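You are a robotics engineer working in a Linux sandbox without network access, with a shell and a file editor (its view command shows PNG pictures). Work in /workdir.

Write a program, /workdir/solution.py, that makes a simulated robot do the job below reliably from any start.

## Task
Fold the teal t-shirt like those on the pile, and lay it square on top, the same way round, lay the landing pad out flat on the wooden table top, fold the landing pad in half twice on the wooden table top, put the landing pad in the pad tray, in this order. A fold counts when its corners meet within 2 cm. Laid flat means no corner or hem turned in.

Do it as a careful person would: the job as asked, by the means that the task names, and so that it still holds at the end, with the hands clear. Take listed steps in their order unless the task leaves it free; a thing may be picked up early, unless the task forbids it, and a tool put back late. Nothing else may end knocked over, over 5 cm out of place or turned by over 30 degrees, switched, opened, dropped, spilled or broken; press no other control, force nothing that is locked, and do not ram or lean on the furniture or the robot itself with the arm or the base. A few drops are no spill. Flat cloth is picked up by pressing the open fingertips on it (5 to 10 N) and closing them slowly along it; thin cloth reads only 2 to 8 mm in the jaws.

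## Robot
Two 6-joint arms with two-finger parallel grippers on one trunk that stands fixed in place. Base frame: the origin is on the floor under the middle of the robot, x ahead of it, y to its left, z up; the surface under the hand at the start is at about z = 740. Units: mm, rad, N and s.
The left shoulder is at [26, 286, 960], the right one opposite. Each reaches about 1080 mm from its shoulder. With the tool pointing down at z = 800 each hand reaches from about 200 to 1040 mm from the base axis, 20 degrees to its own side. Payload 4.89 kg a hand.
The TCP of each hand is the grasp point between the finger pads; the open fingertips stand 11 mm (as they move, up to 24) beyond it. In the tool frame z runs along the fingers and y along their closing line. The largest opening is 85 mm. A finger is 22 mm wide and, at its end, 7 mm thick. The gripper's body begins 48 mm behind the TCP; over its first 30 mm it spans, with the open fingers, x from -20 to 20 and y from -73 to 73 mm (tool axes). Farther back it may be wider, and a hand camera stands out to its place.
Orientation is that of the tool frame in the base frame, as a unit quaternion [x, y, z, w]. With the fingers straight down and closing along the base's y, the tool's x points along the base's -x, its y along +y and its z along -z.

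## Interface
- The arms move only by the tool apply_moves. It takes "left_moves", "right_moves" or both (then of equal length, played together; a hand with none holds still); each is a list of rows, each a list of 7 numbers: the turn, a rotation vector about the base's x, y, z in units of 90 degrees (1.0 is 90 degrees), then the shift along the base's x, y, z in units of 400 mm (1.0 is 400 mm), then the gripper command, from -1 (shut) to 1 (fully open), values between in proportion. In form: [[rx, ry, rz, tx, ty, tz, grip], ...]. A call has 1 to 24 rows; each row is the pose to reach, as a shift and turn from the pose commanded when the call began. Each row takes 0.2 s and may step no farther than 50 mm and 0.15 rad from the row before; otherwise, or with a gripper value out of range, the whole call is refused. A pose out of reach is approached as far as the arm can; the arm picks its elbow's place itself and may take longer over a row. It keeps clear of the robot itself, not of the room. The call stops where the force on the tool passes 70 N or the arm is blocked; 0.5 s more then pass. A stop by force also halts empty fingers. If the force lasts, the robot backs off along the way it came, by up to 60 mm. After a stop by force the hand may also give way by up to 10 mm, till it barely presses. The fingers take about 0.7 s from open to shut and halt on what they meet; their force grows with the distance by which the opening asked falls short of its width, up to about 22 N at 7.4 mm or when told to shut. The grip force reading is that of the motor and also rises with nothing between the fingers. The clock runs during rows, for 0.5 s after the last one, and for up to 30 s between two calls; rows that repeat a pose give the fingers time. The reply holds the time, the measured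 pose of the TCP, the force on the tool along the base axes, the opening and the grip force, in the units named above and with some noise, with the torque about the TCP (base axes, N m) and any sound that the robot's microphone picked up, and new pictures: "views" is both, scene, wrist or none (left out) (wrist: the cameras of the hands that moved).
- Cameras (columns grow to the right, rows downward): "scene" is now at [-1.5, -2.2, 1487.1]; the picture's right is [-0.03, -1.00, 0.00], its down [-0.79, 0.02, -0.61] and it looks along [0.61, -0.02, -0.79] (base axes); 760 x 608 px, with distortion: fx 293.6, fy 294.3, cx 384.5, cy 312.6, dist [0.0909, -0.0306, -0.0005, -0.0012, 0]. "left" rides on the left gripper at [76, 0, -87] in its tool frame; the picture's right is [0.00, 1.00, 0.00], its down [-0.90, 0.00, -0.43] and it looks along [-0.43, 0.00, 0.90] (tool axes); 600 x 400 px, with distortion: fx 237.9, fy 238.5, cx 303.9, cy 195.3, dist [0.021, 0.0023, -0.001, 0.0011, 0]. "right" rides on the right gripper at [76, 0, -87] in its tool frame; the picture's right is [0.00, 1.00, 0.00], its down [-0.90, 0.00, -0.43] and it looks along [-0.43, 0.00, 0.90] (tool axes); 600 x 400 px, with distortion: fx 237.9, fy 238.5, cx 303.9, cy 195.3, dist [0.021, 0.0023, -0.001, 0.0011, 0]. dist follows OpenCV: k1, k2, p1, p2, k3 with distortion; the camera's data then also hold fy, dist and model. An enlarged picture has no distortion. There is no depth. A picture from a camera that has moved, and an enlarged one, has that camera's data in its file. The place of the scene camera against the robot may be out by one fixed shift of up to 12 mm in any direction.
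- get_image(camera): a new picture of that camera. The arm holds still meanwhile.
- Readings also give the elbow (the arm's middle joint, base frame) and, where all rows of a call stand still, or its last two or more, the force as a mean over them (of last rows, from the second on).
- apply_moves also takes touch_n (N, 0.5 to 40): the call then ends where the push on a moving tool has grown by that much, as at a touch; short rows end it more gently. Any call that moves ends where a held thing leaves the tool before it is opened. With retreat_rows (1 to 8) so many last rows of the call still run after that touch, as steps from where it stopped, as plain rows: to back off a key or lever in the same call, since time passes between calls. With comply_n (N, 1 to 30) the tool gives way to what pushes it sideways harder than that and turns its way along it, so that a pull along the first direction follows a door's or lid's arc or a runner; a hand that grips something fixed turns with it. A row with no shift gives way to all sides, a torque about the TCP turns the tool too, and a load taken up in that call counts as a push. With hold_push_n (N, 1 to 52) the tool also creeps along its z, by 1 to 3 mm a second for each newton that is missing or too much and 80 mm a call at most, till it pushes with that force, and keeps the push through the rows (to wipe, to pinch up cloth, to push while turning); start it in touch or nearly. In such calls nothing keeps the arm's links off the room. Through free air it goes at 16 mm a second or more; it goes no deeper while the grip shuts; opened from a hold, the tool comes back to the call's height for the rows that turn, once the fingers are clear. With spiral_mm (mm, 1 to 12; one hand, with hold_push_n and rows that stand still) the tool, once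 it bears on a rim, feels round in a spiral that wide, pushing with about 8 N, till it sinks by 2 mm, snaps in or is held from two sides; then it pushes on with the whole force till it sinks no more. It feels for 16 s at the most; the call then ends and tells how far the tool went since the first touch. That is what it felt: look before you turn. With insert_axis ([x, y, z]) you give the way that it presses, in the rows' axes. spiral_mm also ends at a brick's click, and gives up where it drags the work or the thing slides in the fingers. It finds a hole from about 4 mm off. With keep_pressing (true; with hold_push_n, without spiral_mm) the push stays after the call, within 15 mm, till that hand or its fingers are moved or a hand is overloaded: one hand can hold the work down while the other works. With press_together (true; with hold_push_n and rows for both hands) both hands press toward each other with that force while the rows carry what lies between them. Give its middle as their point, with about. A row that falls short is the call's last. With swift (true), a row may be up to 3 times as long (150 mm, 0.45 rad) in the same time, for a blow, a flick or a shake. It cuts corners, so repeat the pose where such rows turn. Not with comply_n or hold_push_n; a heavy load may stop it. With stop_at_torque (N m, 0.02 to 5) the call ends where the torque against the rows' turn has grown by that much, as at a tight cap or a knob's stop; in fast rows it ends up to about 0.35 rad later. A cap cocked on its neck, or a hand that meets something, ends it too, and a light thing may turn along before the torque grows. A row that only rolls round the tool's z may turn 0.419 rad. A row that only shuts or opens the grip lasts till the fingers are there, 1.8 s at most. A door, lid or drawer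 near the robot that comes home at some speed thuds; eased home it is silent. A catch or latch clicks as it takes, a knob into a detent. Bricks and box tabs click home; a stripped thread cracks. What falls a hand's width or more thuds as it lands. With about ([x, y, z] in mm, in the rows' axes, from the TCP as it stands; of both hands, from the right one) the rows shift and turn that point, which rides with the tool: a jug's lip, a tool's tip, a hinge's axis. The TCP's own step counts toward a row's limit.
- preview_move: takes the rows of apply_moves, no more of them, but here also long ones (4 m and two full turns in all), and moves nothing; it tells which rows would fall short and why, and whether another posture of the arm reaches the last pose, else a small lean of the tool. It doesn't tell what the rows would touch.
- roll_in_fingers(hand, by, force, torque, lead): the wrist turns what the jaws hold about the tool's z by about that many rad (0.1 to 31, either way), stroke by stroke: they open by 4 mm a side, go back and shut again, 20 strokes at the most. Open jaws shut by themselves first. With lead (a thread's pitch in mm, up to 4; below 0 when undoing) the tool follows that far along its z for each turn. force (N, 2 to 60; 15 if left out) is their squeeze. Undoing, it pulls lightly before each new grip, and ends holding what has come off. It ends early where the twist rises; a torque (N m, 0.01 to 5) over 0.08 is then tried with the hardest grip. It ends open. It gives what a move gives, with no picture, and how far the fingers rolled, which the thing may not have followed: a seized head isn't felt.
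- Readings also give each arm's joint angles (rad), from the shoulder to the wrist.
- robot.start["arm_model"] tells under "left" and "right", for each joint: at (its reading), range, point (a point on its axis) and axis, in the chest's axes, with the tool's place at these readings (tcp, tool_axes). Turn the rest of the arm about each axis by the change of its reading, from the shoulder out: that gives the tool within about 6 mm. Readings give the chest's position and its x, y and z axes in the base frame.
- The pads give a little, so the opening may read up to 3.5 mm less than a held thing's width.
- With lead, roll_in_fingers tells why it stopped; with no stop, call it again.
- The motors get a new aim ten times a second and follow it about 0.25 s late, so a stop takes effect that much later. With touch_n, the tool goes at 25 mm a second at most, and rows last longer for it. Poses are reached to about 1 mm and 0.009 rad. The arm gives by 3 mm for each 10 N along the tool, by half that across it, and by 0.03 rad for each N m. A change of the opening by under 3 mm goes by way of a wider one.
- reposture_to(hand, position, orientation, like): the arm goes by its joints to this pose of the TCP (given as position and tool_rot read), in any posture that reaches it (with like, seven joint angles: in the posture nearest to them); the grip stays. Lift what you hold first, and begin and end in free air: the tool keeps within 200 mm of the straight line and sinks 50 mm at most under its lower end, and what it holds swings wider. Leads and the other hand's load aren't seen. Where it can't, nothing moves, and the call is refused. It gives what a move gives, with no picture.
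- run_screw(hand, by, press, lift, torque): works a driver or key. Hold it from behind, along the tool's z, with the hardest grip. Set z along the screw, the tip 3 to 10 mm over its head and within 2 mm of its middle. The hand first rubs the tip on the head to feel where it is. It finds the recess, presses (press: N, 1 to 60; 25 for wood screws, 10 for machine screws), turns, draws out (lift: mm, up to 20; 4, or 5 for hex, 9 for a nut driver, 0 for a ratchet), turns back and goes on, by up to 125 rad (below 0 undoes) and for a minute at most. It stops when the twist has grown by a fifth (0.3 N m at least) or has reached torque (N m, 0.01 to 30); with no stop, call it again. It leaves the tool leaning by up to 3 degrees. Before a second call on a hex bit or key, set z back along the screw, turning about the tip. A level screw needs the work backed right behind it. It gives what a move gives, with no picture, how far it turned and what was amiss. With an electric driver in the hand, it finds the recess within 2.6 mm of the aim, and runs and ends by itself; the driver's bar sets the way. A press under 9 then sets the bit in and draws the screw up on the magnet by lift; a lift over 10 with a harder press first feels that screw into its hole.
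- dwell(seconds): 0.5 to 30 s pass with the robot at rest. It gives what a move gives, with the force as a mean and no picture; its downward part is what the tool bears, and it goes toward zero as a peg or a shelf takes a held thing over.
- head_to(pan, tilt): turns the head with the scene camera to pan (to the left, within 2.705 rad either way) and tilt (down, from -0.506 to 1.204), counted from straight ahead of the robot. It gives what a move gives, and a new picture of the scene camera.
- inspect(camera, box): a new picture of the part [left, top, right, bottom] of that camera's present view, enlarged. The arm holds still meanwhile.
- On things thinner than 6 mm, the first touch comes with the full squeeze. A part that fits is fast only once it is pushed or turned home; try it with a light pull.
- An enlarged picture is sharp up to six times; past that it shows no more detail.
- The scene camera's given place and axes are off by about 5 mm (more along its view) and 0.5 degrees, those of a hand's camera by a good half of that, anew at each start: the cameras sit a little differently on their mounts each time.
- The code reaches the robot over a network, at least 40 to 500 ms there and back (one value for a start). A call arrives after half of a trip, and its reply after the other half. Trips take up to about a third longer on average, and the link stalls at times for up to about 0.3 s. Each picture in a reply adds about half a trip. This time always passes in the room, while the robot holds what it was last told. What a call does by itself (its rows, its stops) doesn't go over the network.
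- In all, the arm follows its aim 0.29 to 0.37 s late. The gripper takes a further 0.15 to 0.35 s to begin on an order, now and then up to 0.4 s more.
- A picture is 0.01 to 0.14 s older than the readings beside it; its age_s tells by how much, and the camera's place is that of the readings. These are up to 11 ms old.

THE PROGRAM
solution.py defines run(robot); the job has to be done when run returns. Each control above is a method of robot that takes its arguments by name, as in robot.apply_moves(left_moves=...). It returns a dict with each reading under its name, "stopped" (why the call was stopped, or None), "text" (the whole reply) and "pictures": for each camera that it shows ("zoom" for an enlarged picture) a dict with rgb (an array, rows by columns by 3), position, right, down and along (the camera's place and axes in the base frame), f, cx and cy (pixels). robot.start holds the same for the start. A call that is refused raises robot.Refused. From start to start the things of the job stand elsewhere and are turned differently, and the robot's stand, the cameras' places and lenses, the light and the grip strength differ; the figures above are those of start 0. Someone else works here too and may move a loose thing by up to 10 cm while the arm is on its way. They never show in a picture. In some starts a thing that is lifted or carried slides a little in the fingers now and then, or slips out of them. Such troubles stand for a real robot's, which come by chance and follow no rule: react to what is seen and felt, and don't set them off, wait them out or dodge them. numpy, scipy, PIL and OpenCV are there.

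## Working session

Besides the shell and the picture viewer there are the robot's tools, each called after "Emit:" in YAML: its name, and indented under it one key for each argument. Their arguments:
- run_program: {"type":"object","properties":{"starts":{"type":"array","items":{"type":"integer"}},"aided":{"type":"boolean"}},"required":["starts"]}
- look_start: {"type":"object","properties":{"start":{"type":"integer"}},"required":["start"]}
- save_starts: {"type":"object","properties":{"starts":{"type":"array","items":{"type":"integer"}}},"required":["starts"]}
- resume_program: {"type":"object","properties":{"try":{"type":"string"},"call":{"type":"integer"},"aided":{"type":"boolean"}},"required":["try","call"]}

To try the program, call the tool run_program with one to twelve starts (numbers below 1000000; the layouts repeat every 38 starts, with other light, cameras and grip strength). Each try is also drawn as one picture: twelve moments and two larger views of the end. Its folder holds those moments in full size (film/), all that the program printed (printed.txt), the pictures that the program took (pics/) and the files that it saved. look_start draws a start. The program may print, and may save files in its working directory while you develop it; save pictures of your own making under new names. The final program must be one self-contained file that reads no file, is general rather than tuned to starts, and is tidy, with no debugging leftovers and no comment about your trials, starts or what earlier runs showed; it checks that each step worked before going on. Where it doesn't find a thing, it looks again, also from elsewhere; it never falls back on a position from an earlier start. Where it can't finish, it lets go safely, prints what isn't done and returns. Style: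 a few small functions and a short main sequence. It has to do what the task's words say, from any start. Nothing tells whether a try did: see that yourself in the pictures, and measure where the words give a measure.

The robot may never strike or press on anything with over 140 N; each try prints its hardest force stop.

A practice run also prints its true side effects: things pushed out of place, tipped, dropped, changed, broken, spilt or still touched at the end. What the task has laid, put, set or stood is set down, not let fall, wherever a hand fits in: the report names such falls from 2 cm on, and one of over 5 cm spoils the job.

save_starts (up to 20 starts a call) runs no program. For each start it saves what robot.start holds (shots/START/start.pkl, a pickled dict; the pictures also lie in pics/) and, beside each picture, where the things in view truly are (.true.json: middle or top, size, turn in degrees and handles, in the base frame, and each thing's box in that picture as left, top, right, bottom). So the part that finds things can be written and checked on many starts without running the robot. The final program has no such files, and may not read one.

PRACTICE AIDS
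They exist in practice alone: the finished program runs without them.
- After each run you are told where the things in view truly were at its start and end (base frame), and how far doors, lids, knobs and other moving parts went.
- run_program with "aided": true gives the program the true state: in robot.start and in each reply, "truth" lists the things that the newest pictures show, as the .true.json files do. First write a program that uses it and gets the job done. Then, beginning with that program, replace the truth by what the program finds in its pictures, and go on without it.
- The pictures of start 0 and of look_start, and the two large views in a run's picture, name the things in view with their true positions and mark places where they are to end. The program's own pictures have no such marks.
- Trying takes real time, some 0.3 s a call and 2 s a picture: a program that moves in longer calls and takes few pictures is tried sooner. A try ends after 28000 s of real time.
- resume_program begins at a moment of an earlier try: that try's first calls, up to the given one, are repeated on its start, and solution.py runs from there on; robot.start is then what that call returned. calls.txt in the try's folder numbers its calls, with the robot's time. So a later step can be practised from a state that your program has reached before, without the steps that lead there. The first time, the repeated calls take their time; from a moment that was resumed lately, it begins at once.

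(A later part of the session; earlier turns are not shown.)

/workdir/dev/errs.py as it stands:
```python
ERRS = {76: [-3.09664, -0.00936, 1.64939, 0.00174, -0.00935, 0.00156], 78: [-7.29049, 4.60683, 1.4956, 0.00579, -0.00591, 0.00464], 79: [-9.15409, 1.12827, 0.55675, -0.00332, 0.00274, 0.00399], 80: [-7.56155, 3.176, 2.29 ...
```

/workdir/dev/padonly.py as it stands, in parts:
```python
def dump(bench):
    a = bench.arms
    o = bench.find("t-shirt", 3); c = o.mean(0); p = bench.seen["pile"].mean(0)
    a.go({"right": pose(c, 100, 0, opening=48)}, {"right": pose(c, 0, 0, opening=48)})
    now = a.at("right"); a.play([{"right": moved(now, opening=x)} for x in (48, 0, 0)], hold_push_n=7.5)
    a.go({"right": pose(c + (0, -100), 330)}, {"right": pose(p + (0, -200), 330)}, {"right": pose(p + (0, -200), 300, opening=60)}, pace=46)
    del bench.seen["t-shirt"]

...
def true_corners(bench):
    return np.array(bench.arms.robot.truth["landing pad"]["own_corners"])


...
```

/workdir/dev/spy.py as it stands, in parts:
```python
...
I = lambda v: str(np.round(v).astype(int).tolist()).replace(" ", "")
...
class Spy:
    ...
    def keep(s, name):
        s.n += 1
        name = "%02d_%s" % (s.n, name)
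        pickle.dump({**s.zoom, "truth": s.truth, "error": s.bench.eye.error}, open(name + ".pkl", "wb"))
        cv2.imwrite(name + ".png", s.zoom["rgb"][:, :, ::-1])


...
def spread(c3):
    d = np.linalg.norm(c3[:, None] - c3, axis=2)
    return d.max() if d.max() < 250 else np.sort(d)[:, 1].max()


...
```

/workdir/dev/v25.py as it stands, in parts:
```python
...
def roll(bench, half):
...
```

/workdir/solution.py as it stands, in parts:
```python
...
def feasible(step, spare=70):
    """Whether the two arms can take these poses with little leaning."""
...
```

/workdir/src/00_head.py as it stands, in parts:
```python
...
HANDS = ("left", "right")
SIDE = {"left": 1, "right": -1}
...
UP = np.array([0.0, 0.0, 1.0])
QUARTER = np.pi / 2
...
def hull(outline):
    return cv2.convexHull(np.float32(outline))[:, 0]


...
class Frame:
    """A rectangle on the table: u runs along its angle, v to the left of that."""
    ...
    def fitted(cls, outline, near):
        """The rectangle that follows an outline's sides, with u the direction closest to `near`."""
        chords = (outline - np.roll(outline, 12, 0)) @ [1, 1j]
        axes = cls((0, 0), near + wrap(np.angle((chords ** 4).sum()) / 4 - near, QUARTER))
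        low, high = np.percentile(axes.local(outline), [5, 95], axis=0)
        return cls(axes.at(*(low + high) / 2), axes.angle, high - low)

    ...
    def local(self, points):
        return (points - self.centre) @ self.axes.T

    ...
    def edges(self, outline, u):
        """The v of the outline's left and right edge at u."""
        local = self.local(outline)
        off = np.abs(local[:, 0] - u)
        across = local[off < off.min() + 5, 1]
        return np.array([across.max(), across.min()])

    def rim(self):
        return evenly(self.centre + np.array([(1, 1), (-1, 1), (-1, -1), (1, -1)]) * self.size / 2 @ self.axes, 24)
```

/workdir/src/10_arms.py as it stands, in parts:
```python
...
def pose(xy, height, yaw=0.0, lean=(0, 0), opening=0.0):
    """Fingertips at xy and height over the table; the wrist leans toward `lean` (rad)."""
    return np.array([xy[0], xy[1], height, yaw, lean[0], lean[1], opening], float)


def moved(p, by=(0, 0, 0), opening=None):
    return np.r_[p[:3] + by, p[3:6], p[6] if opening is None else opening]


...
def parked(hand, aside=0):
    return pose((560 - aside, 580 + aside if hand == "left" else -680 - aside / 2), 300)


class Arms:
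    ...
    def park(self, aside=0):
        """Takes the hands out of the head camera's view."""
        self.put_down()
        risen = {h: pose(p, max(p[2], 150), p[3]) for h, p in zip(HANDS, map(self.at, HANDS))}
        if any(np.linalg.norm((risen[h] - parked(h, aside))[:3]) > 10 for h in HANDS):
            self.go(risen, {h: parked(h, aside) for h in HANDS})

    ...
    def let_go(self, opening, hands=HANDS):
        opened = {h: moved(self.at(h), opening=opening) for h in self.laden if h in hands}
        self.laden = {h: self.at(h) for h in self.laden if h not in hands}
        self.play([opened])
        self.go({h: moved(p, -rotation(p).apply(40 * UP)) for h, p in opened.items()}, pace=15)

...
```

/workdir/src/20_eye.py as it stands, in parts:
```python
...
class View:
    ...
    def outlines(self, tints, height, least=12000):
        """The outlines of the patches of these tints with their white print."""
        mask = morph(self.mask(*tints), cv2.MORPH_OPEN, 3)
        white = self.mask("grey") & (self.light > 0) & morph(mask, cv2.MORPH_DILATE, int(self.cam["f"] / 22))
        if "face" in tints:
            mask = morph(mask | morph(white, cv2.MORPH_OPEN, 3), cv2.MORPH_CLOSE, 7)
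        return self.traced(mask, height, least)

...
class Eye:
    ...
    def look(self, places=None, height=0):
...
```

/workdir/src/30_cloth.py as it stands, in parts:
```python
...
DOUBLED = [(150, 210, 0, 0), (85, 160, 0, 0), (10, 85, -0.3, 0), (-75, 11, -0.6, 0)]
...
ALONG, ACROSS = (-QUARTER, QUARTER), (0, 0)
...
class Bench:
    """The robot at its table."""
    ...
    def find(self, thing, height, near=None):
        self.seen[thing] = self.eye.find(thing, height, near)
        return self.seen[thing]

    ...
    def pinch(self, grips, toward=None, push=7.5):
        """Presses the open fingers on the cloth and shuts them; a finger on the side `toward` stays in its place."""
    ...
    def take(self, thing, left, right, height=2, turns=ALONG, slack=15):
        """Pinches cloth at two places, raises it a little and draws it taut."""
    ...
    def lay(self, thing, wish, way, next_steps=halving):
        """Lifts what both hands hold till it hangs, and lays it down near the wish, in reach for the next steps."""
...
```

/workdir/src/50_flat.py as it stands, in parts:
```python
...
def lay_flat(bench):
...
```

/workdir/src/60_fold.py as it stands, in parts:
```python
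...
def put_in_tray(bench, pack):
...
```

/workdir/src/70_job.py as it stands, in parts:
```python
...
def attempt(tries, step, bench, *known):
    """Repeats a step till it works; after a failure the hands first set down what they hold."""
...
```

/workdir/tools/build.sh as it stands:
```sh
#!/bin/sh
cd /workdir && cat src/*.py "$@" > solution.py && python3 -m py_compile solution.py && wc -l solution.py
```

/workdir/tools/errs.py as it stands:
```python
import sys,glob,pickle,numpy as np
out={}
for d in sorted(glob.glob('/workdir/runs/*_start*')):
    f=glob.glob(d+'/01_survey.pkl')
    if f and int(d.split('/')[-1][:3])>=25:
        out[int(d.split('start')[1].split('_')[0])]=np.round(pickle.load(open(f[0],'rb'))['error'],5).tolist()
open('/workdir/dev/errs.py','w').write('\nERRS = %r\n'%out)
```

```bash
cd /workdir
ls dev; ls runs/057_start117; python3 tools/mont.py my/m.png 3 520 runs/057_start117/*fold_once.png runs/057_start117/*fold_again.png runs/057_start117/*put_in_tray.png runs/057_start76/*fold_once.png runs/057_start76/*fold_again.png runs/057_start76/*put_in_tray.png; cat dev/v49.py; cat dev/res.py dev/errs.py; cat tools/steps.sh tools/last.sh
```

```text
base.py
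dbg.py
e1.py
e10.py
e2.py
e3.py
e4.py
e5.py
e6.py
e7.py
e8.py
e9.py
errs.py
ident.py
once.py
padonly.py
res.py
spy.py
v14.py
v16.py
v17.py
v18.py
v19.py
v20.py
v21.py
v22.py
v23.py
v24.py
v25.py
v26.py
v31.py
v36.py
v40.py
v41.py
v42.py
v43.py
v45.py
v46.py
v49.py
v50.py
v51.py
x.py
01_survey.pkl
01_survey.png
02_hang_out.pkl
02_hang_out.png
03_lay_flat.pkl
03_lay_flat.png
04_fold_once.pkl
04_fold_once.png
05_fold_again.pkl
05_fold_again.png
06_put_in_tray.pkl
06_put_in_tray.png
calls.txt
film
film.png
log.txt
pics
printed.txt
solution.py

HIGH, RLEAN, PIN, RAD, SNAPS, PACE = 60, 0.5, False, 0, True, 20
def around(laid, half, a, h, lean):
    """left hand at angle a round the centre"""
    r = np.sqrt(max(half ** 2 - h ** 2, 1)) + RAD * np.sin(a)
    arm = Frame(laid.at(75 + 15 * np.sin(a)), laid.angle + QUARTER + a)
    return {"left": pose(arm.at(r), h, arm.angle - np.pi, lean * arm.axes[1])}

def roll_over(bench, flat):
    arms = bench.arms
    bench.find("tray", TRAY_RIM - 10)
    outline = bench.find("pad", 2)
    flat = Frame.fitted(outline, 0)
    left, right = flat.edges(outline, 0)
    bench.take("pad", flat.at(-5, left - 17), flat.at(1, right + 17))
    laid = bench.lay("pad", [Frame((480, 110), 0, (PAD_SIDE / 2, PAD_SIDE))], DOUBLED)
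    half = between(*(arms.at(h)[:2] for h in HANDS))[1]
    print("STEP laid", laid.centre, laid.angle, half, "#", arms.robot.calls)
    sweep(bench, laid, half)

def sweep(bench, laid, half):
    arms = bench.arms
    view = Frame(laid.centre, laid.angle - QUARTER)
    arms.laden = {"right": 0}; arms.let_go(26)
    arms.go({"right": pose(arms.at("right"), 150, arms.at("right")[3])}, {"right": pose((560, -680), 300)})
    note(bench, "0", view)
    A = np.radians(np.arange(10, 181, 10))
    rows = [around(laid, half, a, np.interp(np.degrees(a), (0, 20, 150, 180), (11, HIGH, HIGH, 24)), np.interp(np.degrees(a), (0, 30), (-0.6, RLEAN))) for a in A]
    for i, j in ((0, 5), (5, 9), (9, 12), (12, 15), (15, 18)) if SNAPS else ((0, 18),):
        arms.go(*rows[i:j], pace=PACE)
        note(bench, "a%d" % (10 * j), view)
    arms.laden = {"left": 0}; arms.let_go(26)
    bench.find("pad", 10); note(bench, "end", view)

def resumed(bench): roll_over(bench, None)

def run(robot):
    robot.start.setdefault("pictures", {})
    for h in HANDS: robot.start["pictures"].setdefault(h, {"rgb": np.zeros((400, 600, 3))})
    bench = Bench(Spy(robot)); bench.arms.robot.bench = bench
    bench.eye.error = np.array(ERRS[K])
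    try:
        bench.arms.park(); bench.eye.turn(0)
        bench.table = hull(np.vstack(bench.eye.look().outlines(["wood"], 0)))
        resumed(bench)
    except Exception as e:
        print("Gave up", traceback.format_exc()[-600:] if not isinstance(e, Failed) else e)

ERRS = {76: [-3.09664, -0.00936, 1.64939, 0.00174, -0.00935, 0.00156], 78: [-7.29049, 4.60683, 1.4956, 0.00579, -0.00591, 0.00464], 79: [-9.15409, 1.12827, 0.55675, -0.00332, 0.00274, 0.00399], 80: [-7.56155, 3.176, 2.29968, -0.00184, -0.00488, 0.00033], 83: [-3.79713, -1.01338, 0.64591, -0.00408, -0.00057, 0.00048], 84: [1.12717, 0.09854, -8.21172, 0.00244, -0.00779, -0.00571], 85: [-1.85107, 1.57953, 1.73638, -0.00012, -0.00067, -0.01066], 86: [-4.04071, 1.4653, 3.63925, -0.00455, -0.00782, -0.00401], 88: [-3.43874, 3.79732, 0.61681, -0.00053, -0.00719, 0.00264], 89: [-4.62206, 0.52836, -1.08455, 0.00186, 0.00097, -0.00435], 92: [0.01795, -0.29935, -4.51378, -0.00326, -0.00921, -0.00455], 98: [-9.76081, -6.86859, -1.44066, -0.00274, -0.00589, -0.00665], 103: [-0.54961, -1.89049, -2.94204, -0.00123, -0.00158, 0.00874], 104: [-7.79291, -0.3735, 0.64111, -0.00054, -0.00987, -0.00363], 105: [-7.17427, -4.22062, 8.19394, -0.00906, -0.00546, -0.00224], 107: [-5.84893, -1.05253, -8.64441, -0.00446, 0.00161, 0.00599], 108: [-5.96746, 0.93446, 0.8194, -0.00026, -0.00584, 4e-05], 77: [1.30301, 2.43397, -4.42964, -0.0026, -0.00486, 0.00304], 81: [6.32061, 1.03761, -12.19756, -0.0024, -0.00688, 0.00485], 82: [-6.41094, 1.06636, -2.30397, -0.00246, -0.00648, 0.00028], 87: [-3.53565, -0.31288, -0.22831, -3e-05, -0.00569, 0.00737], 90: [-6.45958, 2.29666, 1.29422, -0.00304, -0.00839, -0.00128], 91: [-11.72264, -7.38286, 2.23128, 0.00101, -0.0017, 0.00225], 99: [-0.83643, -2.41032, -4.57592, 0.00092, -0.0069, 0.00505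]}
#!/bin/sh
# steps.sh RUN [pattern]
cd /workdir; for d in runs/$1_*; do echo "== ${d#*start} L$(( ${d#*start} % 38 ))"; grep -E "^(STEP (${2:-.})|VAR|Gave|   !|[A-Za-z]*Error)" $d/log.txt | sed -E 's/^STEP //; s/t=[0-9]+ \[[-0-9,]*\] [-0-9.]* //; s/size \[0,0\] //; s/ ok$//; s/; the commanded.*//; s/ \(the readings.*//; /^(corner_stack|take_d)/s/ top [0-9]+ open [0-9.]+//; s/^corner_stack/ cs/' | cut -c1-170; done
#!/bin/sh
cd /workdir && date; d=$(ls -d runs/* | tail -1); echo $d; rm -f $d/*take_doubled.png; grep -E "STEP|Gave|   !|Error" $d/log.txt | cut -c1-200; python3 tools/mont.py my/m.png 4 400 $d/[0-9]*.png
```

View /workdir/my/m.png

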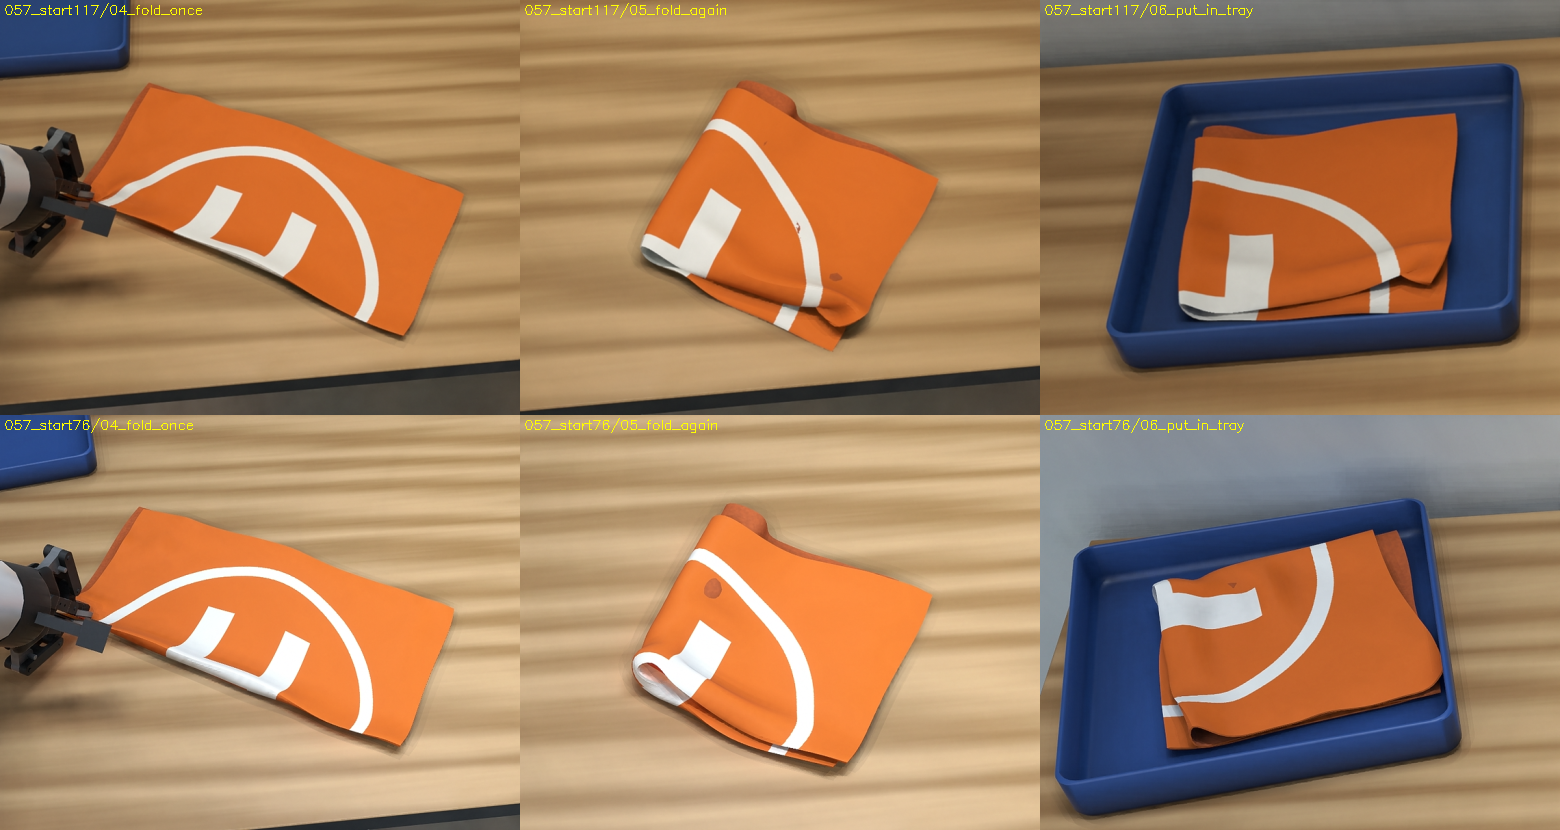

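```bash
cd /workdir; d=$(ls -d runs/056_* | head -1); tail -45 $d/solution.py; echo ------; cat dev/v51.py | head -60; python3 - <<'E'
import pickle,glob
p=pickle.load(open('/workdir/runs/057_start117/05_fold_again.pkl','rb'))
for k,v in p['truth'].items():
    if not k.startswith('_'): print(k,v)
E
```

```text
def fold_across(bench, strip, pile):
    outline = bench.find("t-shirt", 10, strip.centre)
    strip = Frame.fitted(outline, strip.angle)
    left, right = strip.edges(outline, 0)
    bench.take("t-shirt", strip.at(0, left - 20), strip.at(0, right + 20), 8, slack=0)
    laid = bench.lay("t-shirt", Frame(pile.at(0, 340), pile.angle, pile.size), HEM_UNDER)
    bench.arms.let_go(26)
    return Frame.fitted(bench.find("t-shirt", 16, laid.centre), laid.angle)
fold_across = watched(fold_across)

def stack(bench, pack):
    outline = bench.find("t-shirt", 16, pack.centre)
    pack = Frame.fitted(outline, pack.angle)
    pile = find_pile(bench, PILE_TOP - 8)
    lean = (0, 0.17, 0.3, 0.17)[VAR % 4]
    grip = {"right": pose(pack.at(0, pack.edges(outline, 0)[1] + 9), 12 - 15 * lean, pack.angle, -lean * pack.axes[1], 64)}
    bench.approach("t-shirt", grip)
    bench.pinch(grip, pack.centre if VAR % 4 < 3 else pile.centre)
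    bench.eye.look(pack.rim(), 10); bench.arms.robot.keep("grip")
    if VAR % 4 == 3: pack = Frame(pack.at(0, -58), pack.angle, pack.size)
    bench.tow("right", pack.turned(-1), pile.turned(-1), "pile", ONTO_PILE)
    del bench.seen["t-shirt"]
    bench.arms.park()
    bench.eye.look(pile.rim(), 50); bench.arms.robot.keep("piled")
    top = find_pile(bench, PILE_TOP + 16)
stack = watched(stack)

def nudge(bench, pack, by):
    tip = Frame(farthest(bench.find("pad", 3), pack.angle + 2.5 * QUARTER), pack.angle)
    du, dv, turn = [(80, 28, -QUARTER), (80, 42, 0), (60, 60, QUARTER / 2), (55, 35, 0.5)][VAR % 4]
    yaw = pack.angle + turn
    bench.arms.go({"left": pose(tip.at(du, dv), 100, yaw, opening=44)})
    bench.pinch({"left": pose(tip.at(du, dv), 8, yaw, opening=44)}, push=5)
    bench.arms.go(*({"left": pose(tip.at(du + d, dv), 18, yaw)} for d in (0, by)), pace=8)
    bench.unpinch(44, 7)
    return Frame.fitted(bench.find("pad", 10), pack.angle)
nudge = watched(nudge)

def fold_pad(bench, first):
    attempt(3, lay_flat, bench)
    pack, covered = fold_again(bench, attempt(1, fold_once, bench))
    try: attempt(2, nudge, bench, pack, 13)
    except Failed: pass
    return pack
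def even_corners(*a): return 0
------

IN, WIDE, TLEAN, TPUSH, TV, SNAP = 36, 52, 0.0, 7.5, 0, True
def rel(bench, f, tag):
    c = true_corners(bench); l = f.local(c[:, :2]); print("STEP", tag, "rel c1: c2,c3,c0", I(l[[2, 3, 0]] - l[1]), I(c[[1, 2, 3, 0], 2] - 740), "max %.0f" % spread(c), "o", bench.arms.opening("left"), "#", bench.arms.robot.calls)

def slide_up(bench, pack):
    tray = Frame.fitted(bench.find("tray", TRAY_RIM - 10), heading(bench.seen["tray"].mean(0) - pack.at(-200)))
    pack = Frame.fitted(bench.find("pad", 10), pack.angle); rel(bench, pack, "before")
    bench.wipe("pad", *({"left": pose(f.at(20), 8, f.angle - QUARTER, opening=85)} for f in (pack, Frame(tray.at(-290), tray.angle))), 3)
    pack = Frame.fitted(bench.find("pad", 10), tray.angle); rel(bench, pack, "slid"); bench.arms.robot.keep("slid")
    return pack

def put_in_tray(bench, pack):
    outline = bench.find("pad", 10)
    pack = Frame.fitted(outline, pack.angle)
    tray = Frame.fitted(bench.find("tray", TRAY_RIM - 10), heading(bench.seen["tray"].mean(0) - pack.at(-200)))
    fold = pack.turned(-1).edges(outline, -TV)[0]
    grip = {"left": pose(pack.at(fold - IN + WIDE / 2, TV), 8, wrap(pack.angle + QUARTER - 0.3, np.pi) + 0.3, TLEAN * pack.axes[0], WIDE)}
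    bench.approach("pad", grip); rel(bench, pack, "before")
    if SNAP: bench.arms.go(grip); hand_snap(bench, "open", ["left"], (150, 70, 450, 295))
    bench.pinch(grip, pack.centre, TPUSH); rel(bench, pack, "pinched")
    if SNAP: hand_snap(bench, "pinched", ["left"], (150, 70, 450, 295))
    conf = bench.eye.confirm
    def confirm(*a):
        if SNAP: snap(bench, "lifted", Frame(pack.centre, 0, (300, 300)).rim())
        rel(bench, tray, "lifted")
    bench.eye.confirm = confirm
    bench.tow("left", pack, Frame(tray.at(0, 0), tray.angle), "tray", INTO_TRAY)
    bench.eye.confirm = conf
    bench.find("pad", 14); rel(bench, tray, "towed")
    return tray
put_in_tray = watched(put_in_tray)

def resumed(bench):
    put_in_tray(bench, slide_up(bench, Frame.fitted(bench.find("pad", 10), 1.07)))
teal t-shirt {'name': 'teal t-shirt', 'centre': [539.0, -774.0, 771.0], 'corners': [[421.0, -812.0, 742.0], [617.0, -841.0, 742.0], [660.0, -722.0, 742.0], [465.0, -700.0, 742.0]], 'top_z': 860.0, 'own_corners': [[447.0, -754.0, 741.0], [451.0, -831.0, 742.0], [509.0, -837.0, 741.0], [517.0, -735.0, 741.0]], 'lies_open': 0.2, 'neck': [637.0, -788.0, 742.0]}
landing pad {'name': 'landing pad', 'centre': [485.0, -122.0, 748.0], 'corners': [[355.0, -143.0, 741.0], [504.0, -259.0, 742.0], [610.0, -101.0, 763.0], [447.0, -4.0, 767.0]], 'top_z': 771.0, 'own_corners': [[504.0, -259.0, 742.0], [522.0, -233.0, 741.0], [515.0, -237.0, 742.0], [518.0, -241.0, 743.0]], 'lies_open': 0.28}
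wooden table top {'name': 'wooden table top', 'top': [705.0, -150.0, 740.0], 'size': [1580.0, 730.0], 'yaw': -90.0}
pad tray {'name': 'pad tray', 'top': [868.0, 253.0, 744.0], 'size': [257.0, 257.0], 'yaw': 1.0, 'centre': [868.0, 253.0, 757.0], 'tilt': 0, 'foot_top_z': [740.0, 775.0]}
folded teal t-shirt {'name': 'folded teal t-shirt', 'centre': [545.0, -555.0, 771.0], 'size': [189.0, 229.0, 21.0], 'yaw': -89.0, 'tilt': 0, 'foot_top_z': [761.0, 782.0]}
```

```bash
cd /workdir; cat tools/errs.py; python3 tools/errs.py >/dev/null; cp dev/x.py dev/v57.py
cat > dev/quick.py <<'E'

def quick_survey(bench):
    s = bench.arms.robot; s.bench = bench
    bench.eye.error = np.array(ERRS[K])
    bench.arms.park(); bench.eye.turn(0)
    bench.table = hull(np.vstack(bench.eye.look().outlines(["wood"], 0)))
    bench.seen["pile"] = Frame(np.add(s.truth["wooden table top"]["top"][:2], (-160, -405)), 0, (229, 189)).rim()

def run(robot):
    bench = Bench(Spy(robot))
    try:
        quick_survey(bench); dump(bench); trial(bench)
    except Exception as e:
        print("Gave up", traceback.format_exc()[-600:] if not isinstance(e, Failed) else e)

class V:
    hand, d, high, rad, lean, end, out, yaw, drift = "left", 1, 60, 0, -0.5, 180, 0, 0, 0
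    hang, ends, us, insets, pace, low, mid = (0, 0), (-0.6, -0.6), (-5, 1), (17, 17), 20, 24, 15
    def __init__(s, **k): s.__dict__.update(k)

def vswing(P, frame, half, deg, out=None, up=0, lean=None):
    s, turn = SIDE[P.hand], np.radians(deg)
    height = np.interp(turn, (0, 0.35 * max(1, P.high / 60), np.pi - 0.54 * max(1, P.high / 75), np.pi), (11, P.high, P.high, P.low)) + up
    L = np.interp(turn, (0, 0.5), (0.6, P.lean)) if lean is None else lean
    spoke = Frame(frame.at(-P.d * (75 + P.mid * np.sin(turn))), frame.angle + s * (QUARTER - P.d * turn))
    r = np.sqrt(half ** 2 - height ** 2) + P.rad * np.sin(turn) + (P.out * min(1, turn / 2.5) if out is None else out)
    other = HANDS[P.hand == "left"]
    return {P.hand: pose(spoke.at(r), height, spoke.angle - (P.d < 0) * s * np.pi + P.yaw * s * P.d * min(1, turn / 2), L * P.d * s * spoke.axes[1]), other: parked(other)}

def axes_of(P, laid): return np.array([SIDE[P.hand] * laid.axes[1], -P.d * laid.axes[0]])

def meas(bench, P, laid, tag, pic=False):
    bench.eye.look(laid.rim(), 20)
    if pic: bench.arms.robot.keep(tag)
    c = true_corners(bench)[P.order]
    l = (c[:, :2] - c[0, :2]) @ axes_of(P, laid).T
    z = c[:, 2].max() - 740
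    print("STEP m", tag, I(l[1:]), "%.0f" % spread(c), "z%d" % z if z > 6 else "")

_abreast = abreast
def vfold(bench, P):
    global abreast
    def leaned(frame, half, u, height, lean=0.0, v=0.0, turns=ALONG, opening=0.0):
        part = lean / -0.6
        return {h: _abreast(frame, half, P.d * u, height, P.hang[i] + part * (P.d * P.ends[i] - P.hang[i]), v, turns, opening)[h] for i, h in enumerate(HANDS)}
    outline = bench.find("pad", 2)
    flat = Frame.fitted(outline, 0)
    left, right = flat.edges(outline, 0)
    s = SIDE[P.hand]
    c = flat.local(true_corners(bench)[:, :2])
    P.order = [int(np.argmax(c @ (a * P.d, b * s))) for a, b in ((-1, -1), (1, -1), (1, 1), (-1, 1))]
    bench.take("pad", flat.at(P.us[0], left - P.insets[0]), flat.at(P.us[1], right + P.insets[1]), turns=(s * QUARTER,) * 2 if P.d > 0 else ALONG)
    abreast = leaned
    way = np.add(DOUBLED, np.outer((1, 1, 0.5, 0), (0, 0, 0, -P.drift)))
    wish = Frame((560, 0), -0.5 * s, (190, 380)) if P.d > 0 else Frame((490, 80 * s), 0, (190, 380))
    try: laid = bench.lay("pad", wish, way, lambda f: [vswing(P, f, 175, deg) for deg in (57, 115, 172)])
    finally: abreast = _abreast
    other = HANDS[P.hand == "left"]
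    bench.arms.let_go(26, [other])
    bench.arms.go({other: moved(bench.arms.at(other), 100 * UP)}, {other: parked(other)})
    bench.eye.look(laid.rim()); bench.arms.robot.keep("once")
    c = true_corners(bench)[P.order, :2] @ axes_of(P, laid).T
    print("STEP m pairs", I(c[1] - c[0]), I(c[2] - c[3]), "#%d" % bench.arms.robot.calls)
    return laid, abs(laid.local(bench.arms.at(P.hand)[:2])[1])

def vroll(bench, P, laid, half, a=0, b=None, **k):
    b = P.end if b is None else b
    bench.arms.go(*(vswing(P, laid, half, deg, **k) for deg in np.linspace(a, b, int(abs(b - a) / 10.01) + 2)[1:]), pace=P.pace)
E
cat > dev/x.py <<'E'

STARTS = [76, 78, 79, 80, 116, 117, 118, 140, 89, 92, 98, 114]
VAR = STARTS.index(K); BUDGET = 220
FIX = dict(hang=(-0.6, 0.6))
P, AFTER = [(V(), "up80 A"), (V(rad=-20), "re130 B"), (V(high=100), "up120 D"), (V(high=140), "re130 F"), (V(high=35), "up80 A"), (V(lean=0), "lean B"), (V(lean=-0.9), "re100 C"),
     (V(end=170), "an175 an180 an185 D"), (V(hand="right", d=-1), "ou7 ou14 an186"), (V(hand="right", d=-1, ends=(0.1, -0.6), **FIX), "an185 ou8 up80"),
     (V(hand="right"), "ou7 ou14 an186"), (V(hand="right", ends=(-0.6, 0.1), **FIX), "an185 ou8 up80")][VAR]

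def nudge(bench, P, laid, how):
    arms, h = bench.arms, P.hand
    ax = axes_of(P, laid); tip = true_corners(bench)[P.order[0], :2]
    at = lambda u, v: tip + (u, v) @ ax
    yaw = laid.angle
    def visit(*ps, pace=10):
        arms.go({h: moved(ps[0], 60 * UP)}); arms.go(*({h: p} for p in ps), pace=pace)
    if how == "A":
        p = pose(at(150, 35), 8, yaw, opening=44); arms.go({h: moved(p, 60 * UP)}); bench.pinch({h: p}, push=5); meas(bench, P, laid, "pinched"); arms.let_go(30)
    if how == "B": visit(pose(at(110, 25), 8, yaw), pose(at(165, 25), 8, yaw))
    if how == "C": visit(pose(at(150, -8), 6, yaw), pose(at(150, -8), 6, yaw))
    if how == "D": visit(pose(at(150, 20), 2, yaw, opening=70), *[pose(at(165, 20), 7, yaw, opening=30)] * 5)
    if how == "F":
        p = pose(at(110, 30), 8, yaw, opening=44); arms.go({h: moved(p, 60 * UP)}); bench.pinch({h: p}, push=5); meas(bench, P, laid, "pinched"); arms.go({h: pose(at(115, 30), 20, yaw)}); arms.let_go(30)
    arms.go({h: moved(arms.at(h), 60 * UP)})

def trial(bench):
    print("VAR", P.__dict__)
    attempt(3, lay_flat, bench)
    laid, half = vfold(bench, P)
    vroll(bench, P, laid, half); meas(bench, P, laid, "roll", True)
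    go = lambda **k: bench.arms.go(vswing(P, laid, half, P.end, **k), pace=15)
    for a in AFTER.split():
        n = int(a[2:]) if a[2:].isdigit() else 0
        if a[:2] == "up": [go(up=n * f) for f in (0.4, 0.75, 1, 0.75, 0.4, 0)]
        if a[:2] == "re": vroll(bench, P, laid, half, P.end, n); vroll(bench, P, laid, half, n)
        if a == "lean": go(lean=-0.9)
        if a[:2] == "an": P.end = n; go()
        if a[:2] == "ou": P.out = n; go()
        if len(a) == 1:
            bench.arms.let_go(26); meas(bench, P, laid, "free", True); nudge(bench, P, laid, a)
        meas(bench, P, laid, a)
    if bench.arms.laden: bench.arms.let_go(26); meas(bench, P, laid, "free")
    bench.find("pad", 10); bench.arms.robot.keep("end")
E
cat > tools/m.sh <<'E'
#!/bin/sh
cd /workdir; for d in runs/$1_*; do printf "%s " ${d#*start}; grep -E "^(STEP (m |lay_flat.*FAIL|put_in)|VAR|Gave|   !|[A-Za-z]*Error)" $d/log.txt | sed -E "s/^STEP m //; s/^STEP lay_flat.*/flatFAIL/; s/^STEP put_in_tray.* up/TRAY/; s/ top [0-9]+ open [0-9.]+//; s/^VAR //; s/'//g; s/\],\[/ /g; s/\[\[/(/; s/\]\]/)/; s/, /,/g; s/: /:/g; s/ +$//" | cut -c1-150 | tr '\n' ';'; echo; done; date
E
chmod +x tools/m.sh; cat > tools/qb.sh <<'E'
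#!/bin/sh
cd /workdir && tools/build.sh dev/spy.py dev/padonly.py dev/errs.py dev/quick.py "$@"; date
E
chmod +x tools/qb.sh; tools/qb.sh dev/x.py; python3 -c "
exec(open('dev/errs.py').read()); print(sorted(ERRS))"
```

```text
import sys,glob,pickle,numpy as np
out={}
for d in sorted(glob.glob('/workdir/runs/*_start*')):
    f=glob.glob(d+'/01_survey.pkl')
    if f and int(d.split('/')[-1][:3])>=25:
        out[int(d.split('start')[1].split('_')[0])]=np.round(pickle.load(open(f[0],'rb'))['error'],5).tolist()
open('/workdir/dev/errs.py','w').write('\nERRS = %r\n'%out)
1154 solution.py
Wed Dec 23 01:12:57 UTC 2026
[76, 77, 78, 79, 80, 81, 82, 83, 84, 85, 86, 87, 88, 89, 90, 91, 92, 98, 99, 102, 103, 104, 105, 107, 108, 114, 116, 117, 118, 140, 722, 723, 724, 725, 726, 727, 728, 729, 730, 731, 732, 733, 734, 737, 759]
```

```bash
cd /workdir; mkdir -p /tmp/start89 && cd /tmp/start89 && python3 - <<'E'
exec(open('/workdir/solution.py').read())
for P in (V(), V(high=140), V(lean=-0.9), V(hand="right"), V(hand="right", d=-1)):
    s=SIDE[P.hand]
    f = Frame((560, 0), -0.5 * s, (190, 380)) if P.d > 0 else Frame((490, 80 * s), 0, (190, 380))
    print(P.__dict__, [int(feasible(vswing(P,f,175,d))) for d in range(0,191,10)])
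E
```

```text
{} [1, 1, 1, 1, 1, 1, 1, 1, 1, 1, 1, 1, 1, 1, 1, 1, 1, 1, 1, 1]
{'high': 140} [1, 1, 1, 1, 1, 1, 1, 1, 1, 1, 1, 1, 1, 1, 1, 1, 1, 1, 1, 1]
{'lean': -0.9} [1, 1, 1, 1, 1, 1, 1, 1, 1, 1, 1, 1, 1, 1, 1, 1, 1, 1, 1, 1]
{'hand': 'right'} [1, 1, 1, 1, 1, 1, 1, 1, 1, 1, 1, 1, 1, 1, 1, 1, 1, 1, 1, 1]
{'hand': 'right', 'd': -1} [1, 1, 1, 1, 1, 1, 1, 1, 1, 1, 1, 1, 1, 1, 1, 1, 1, 1, 1, 1]
```

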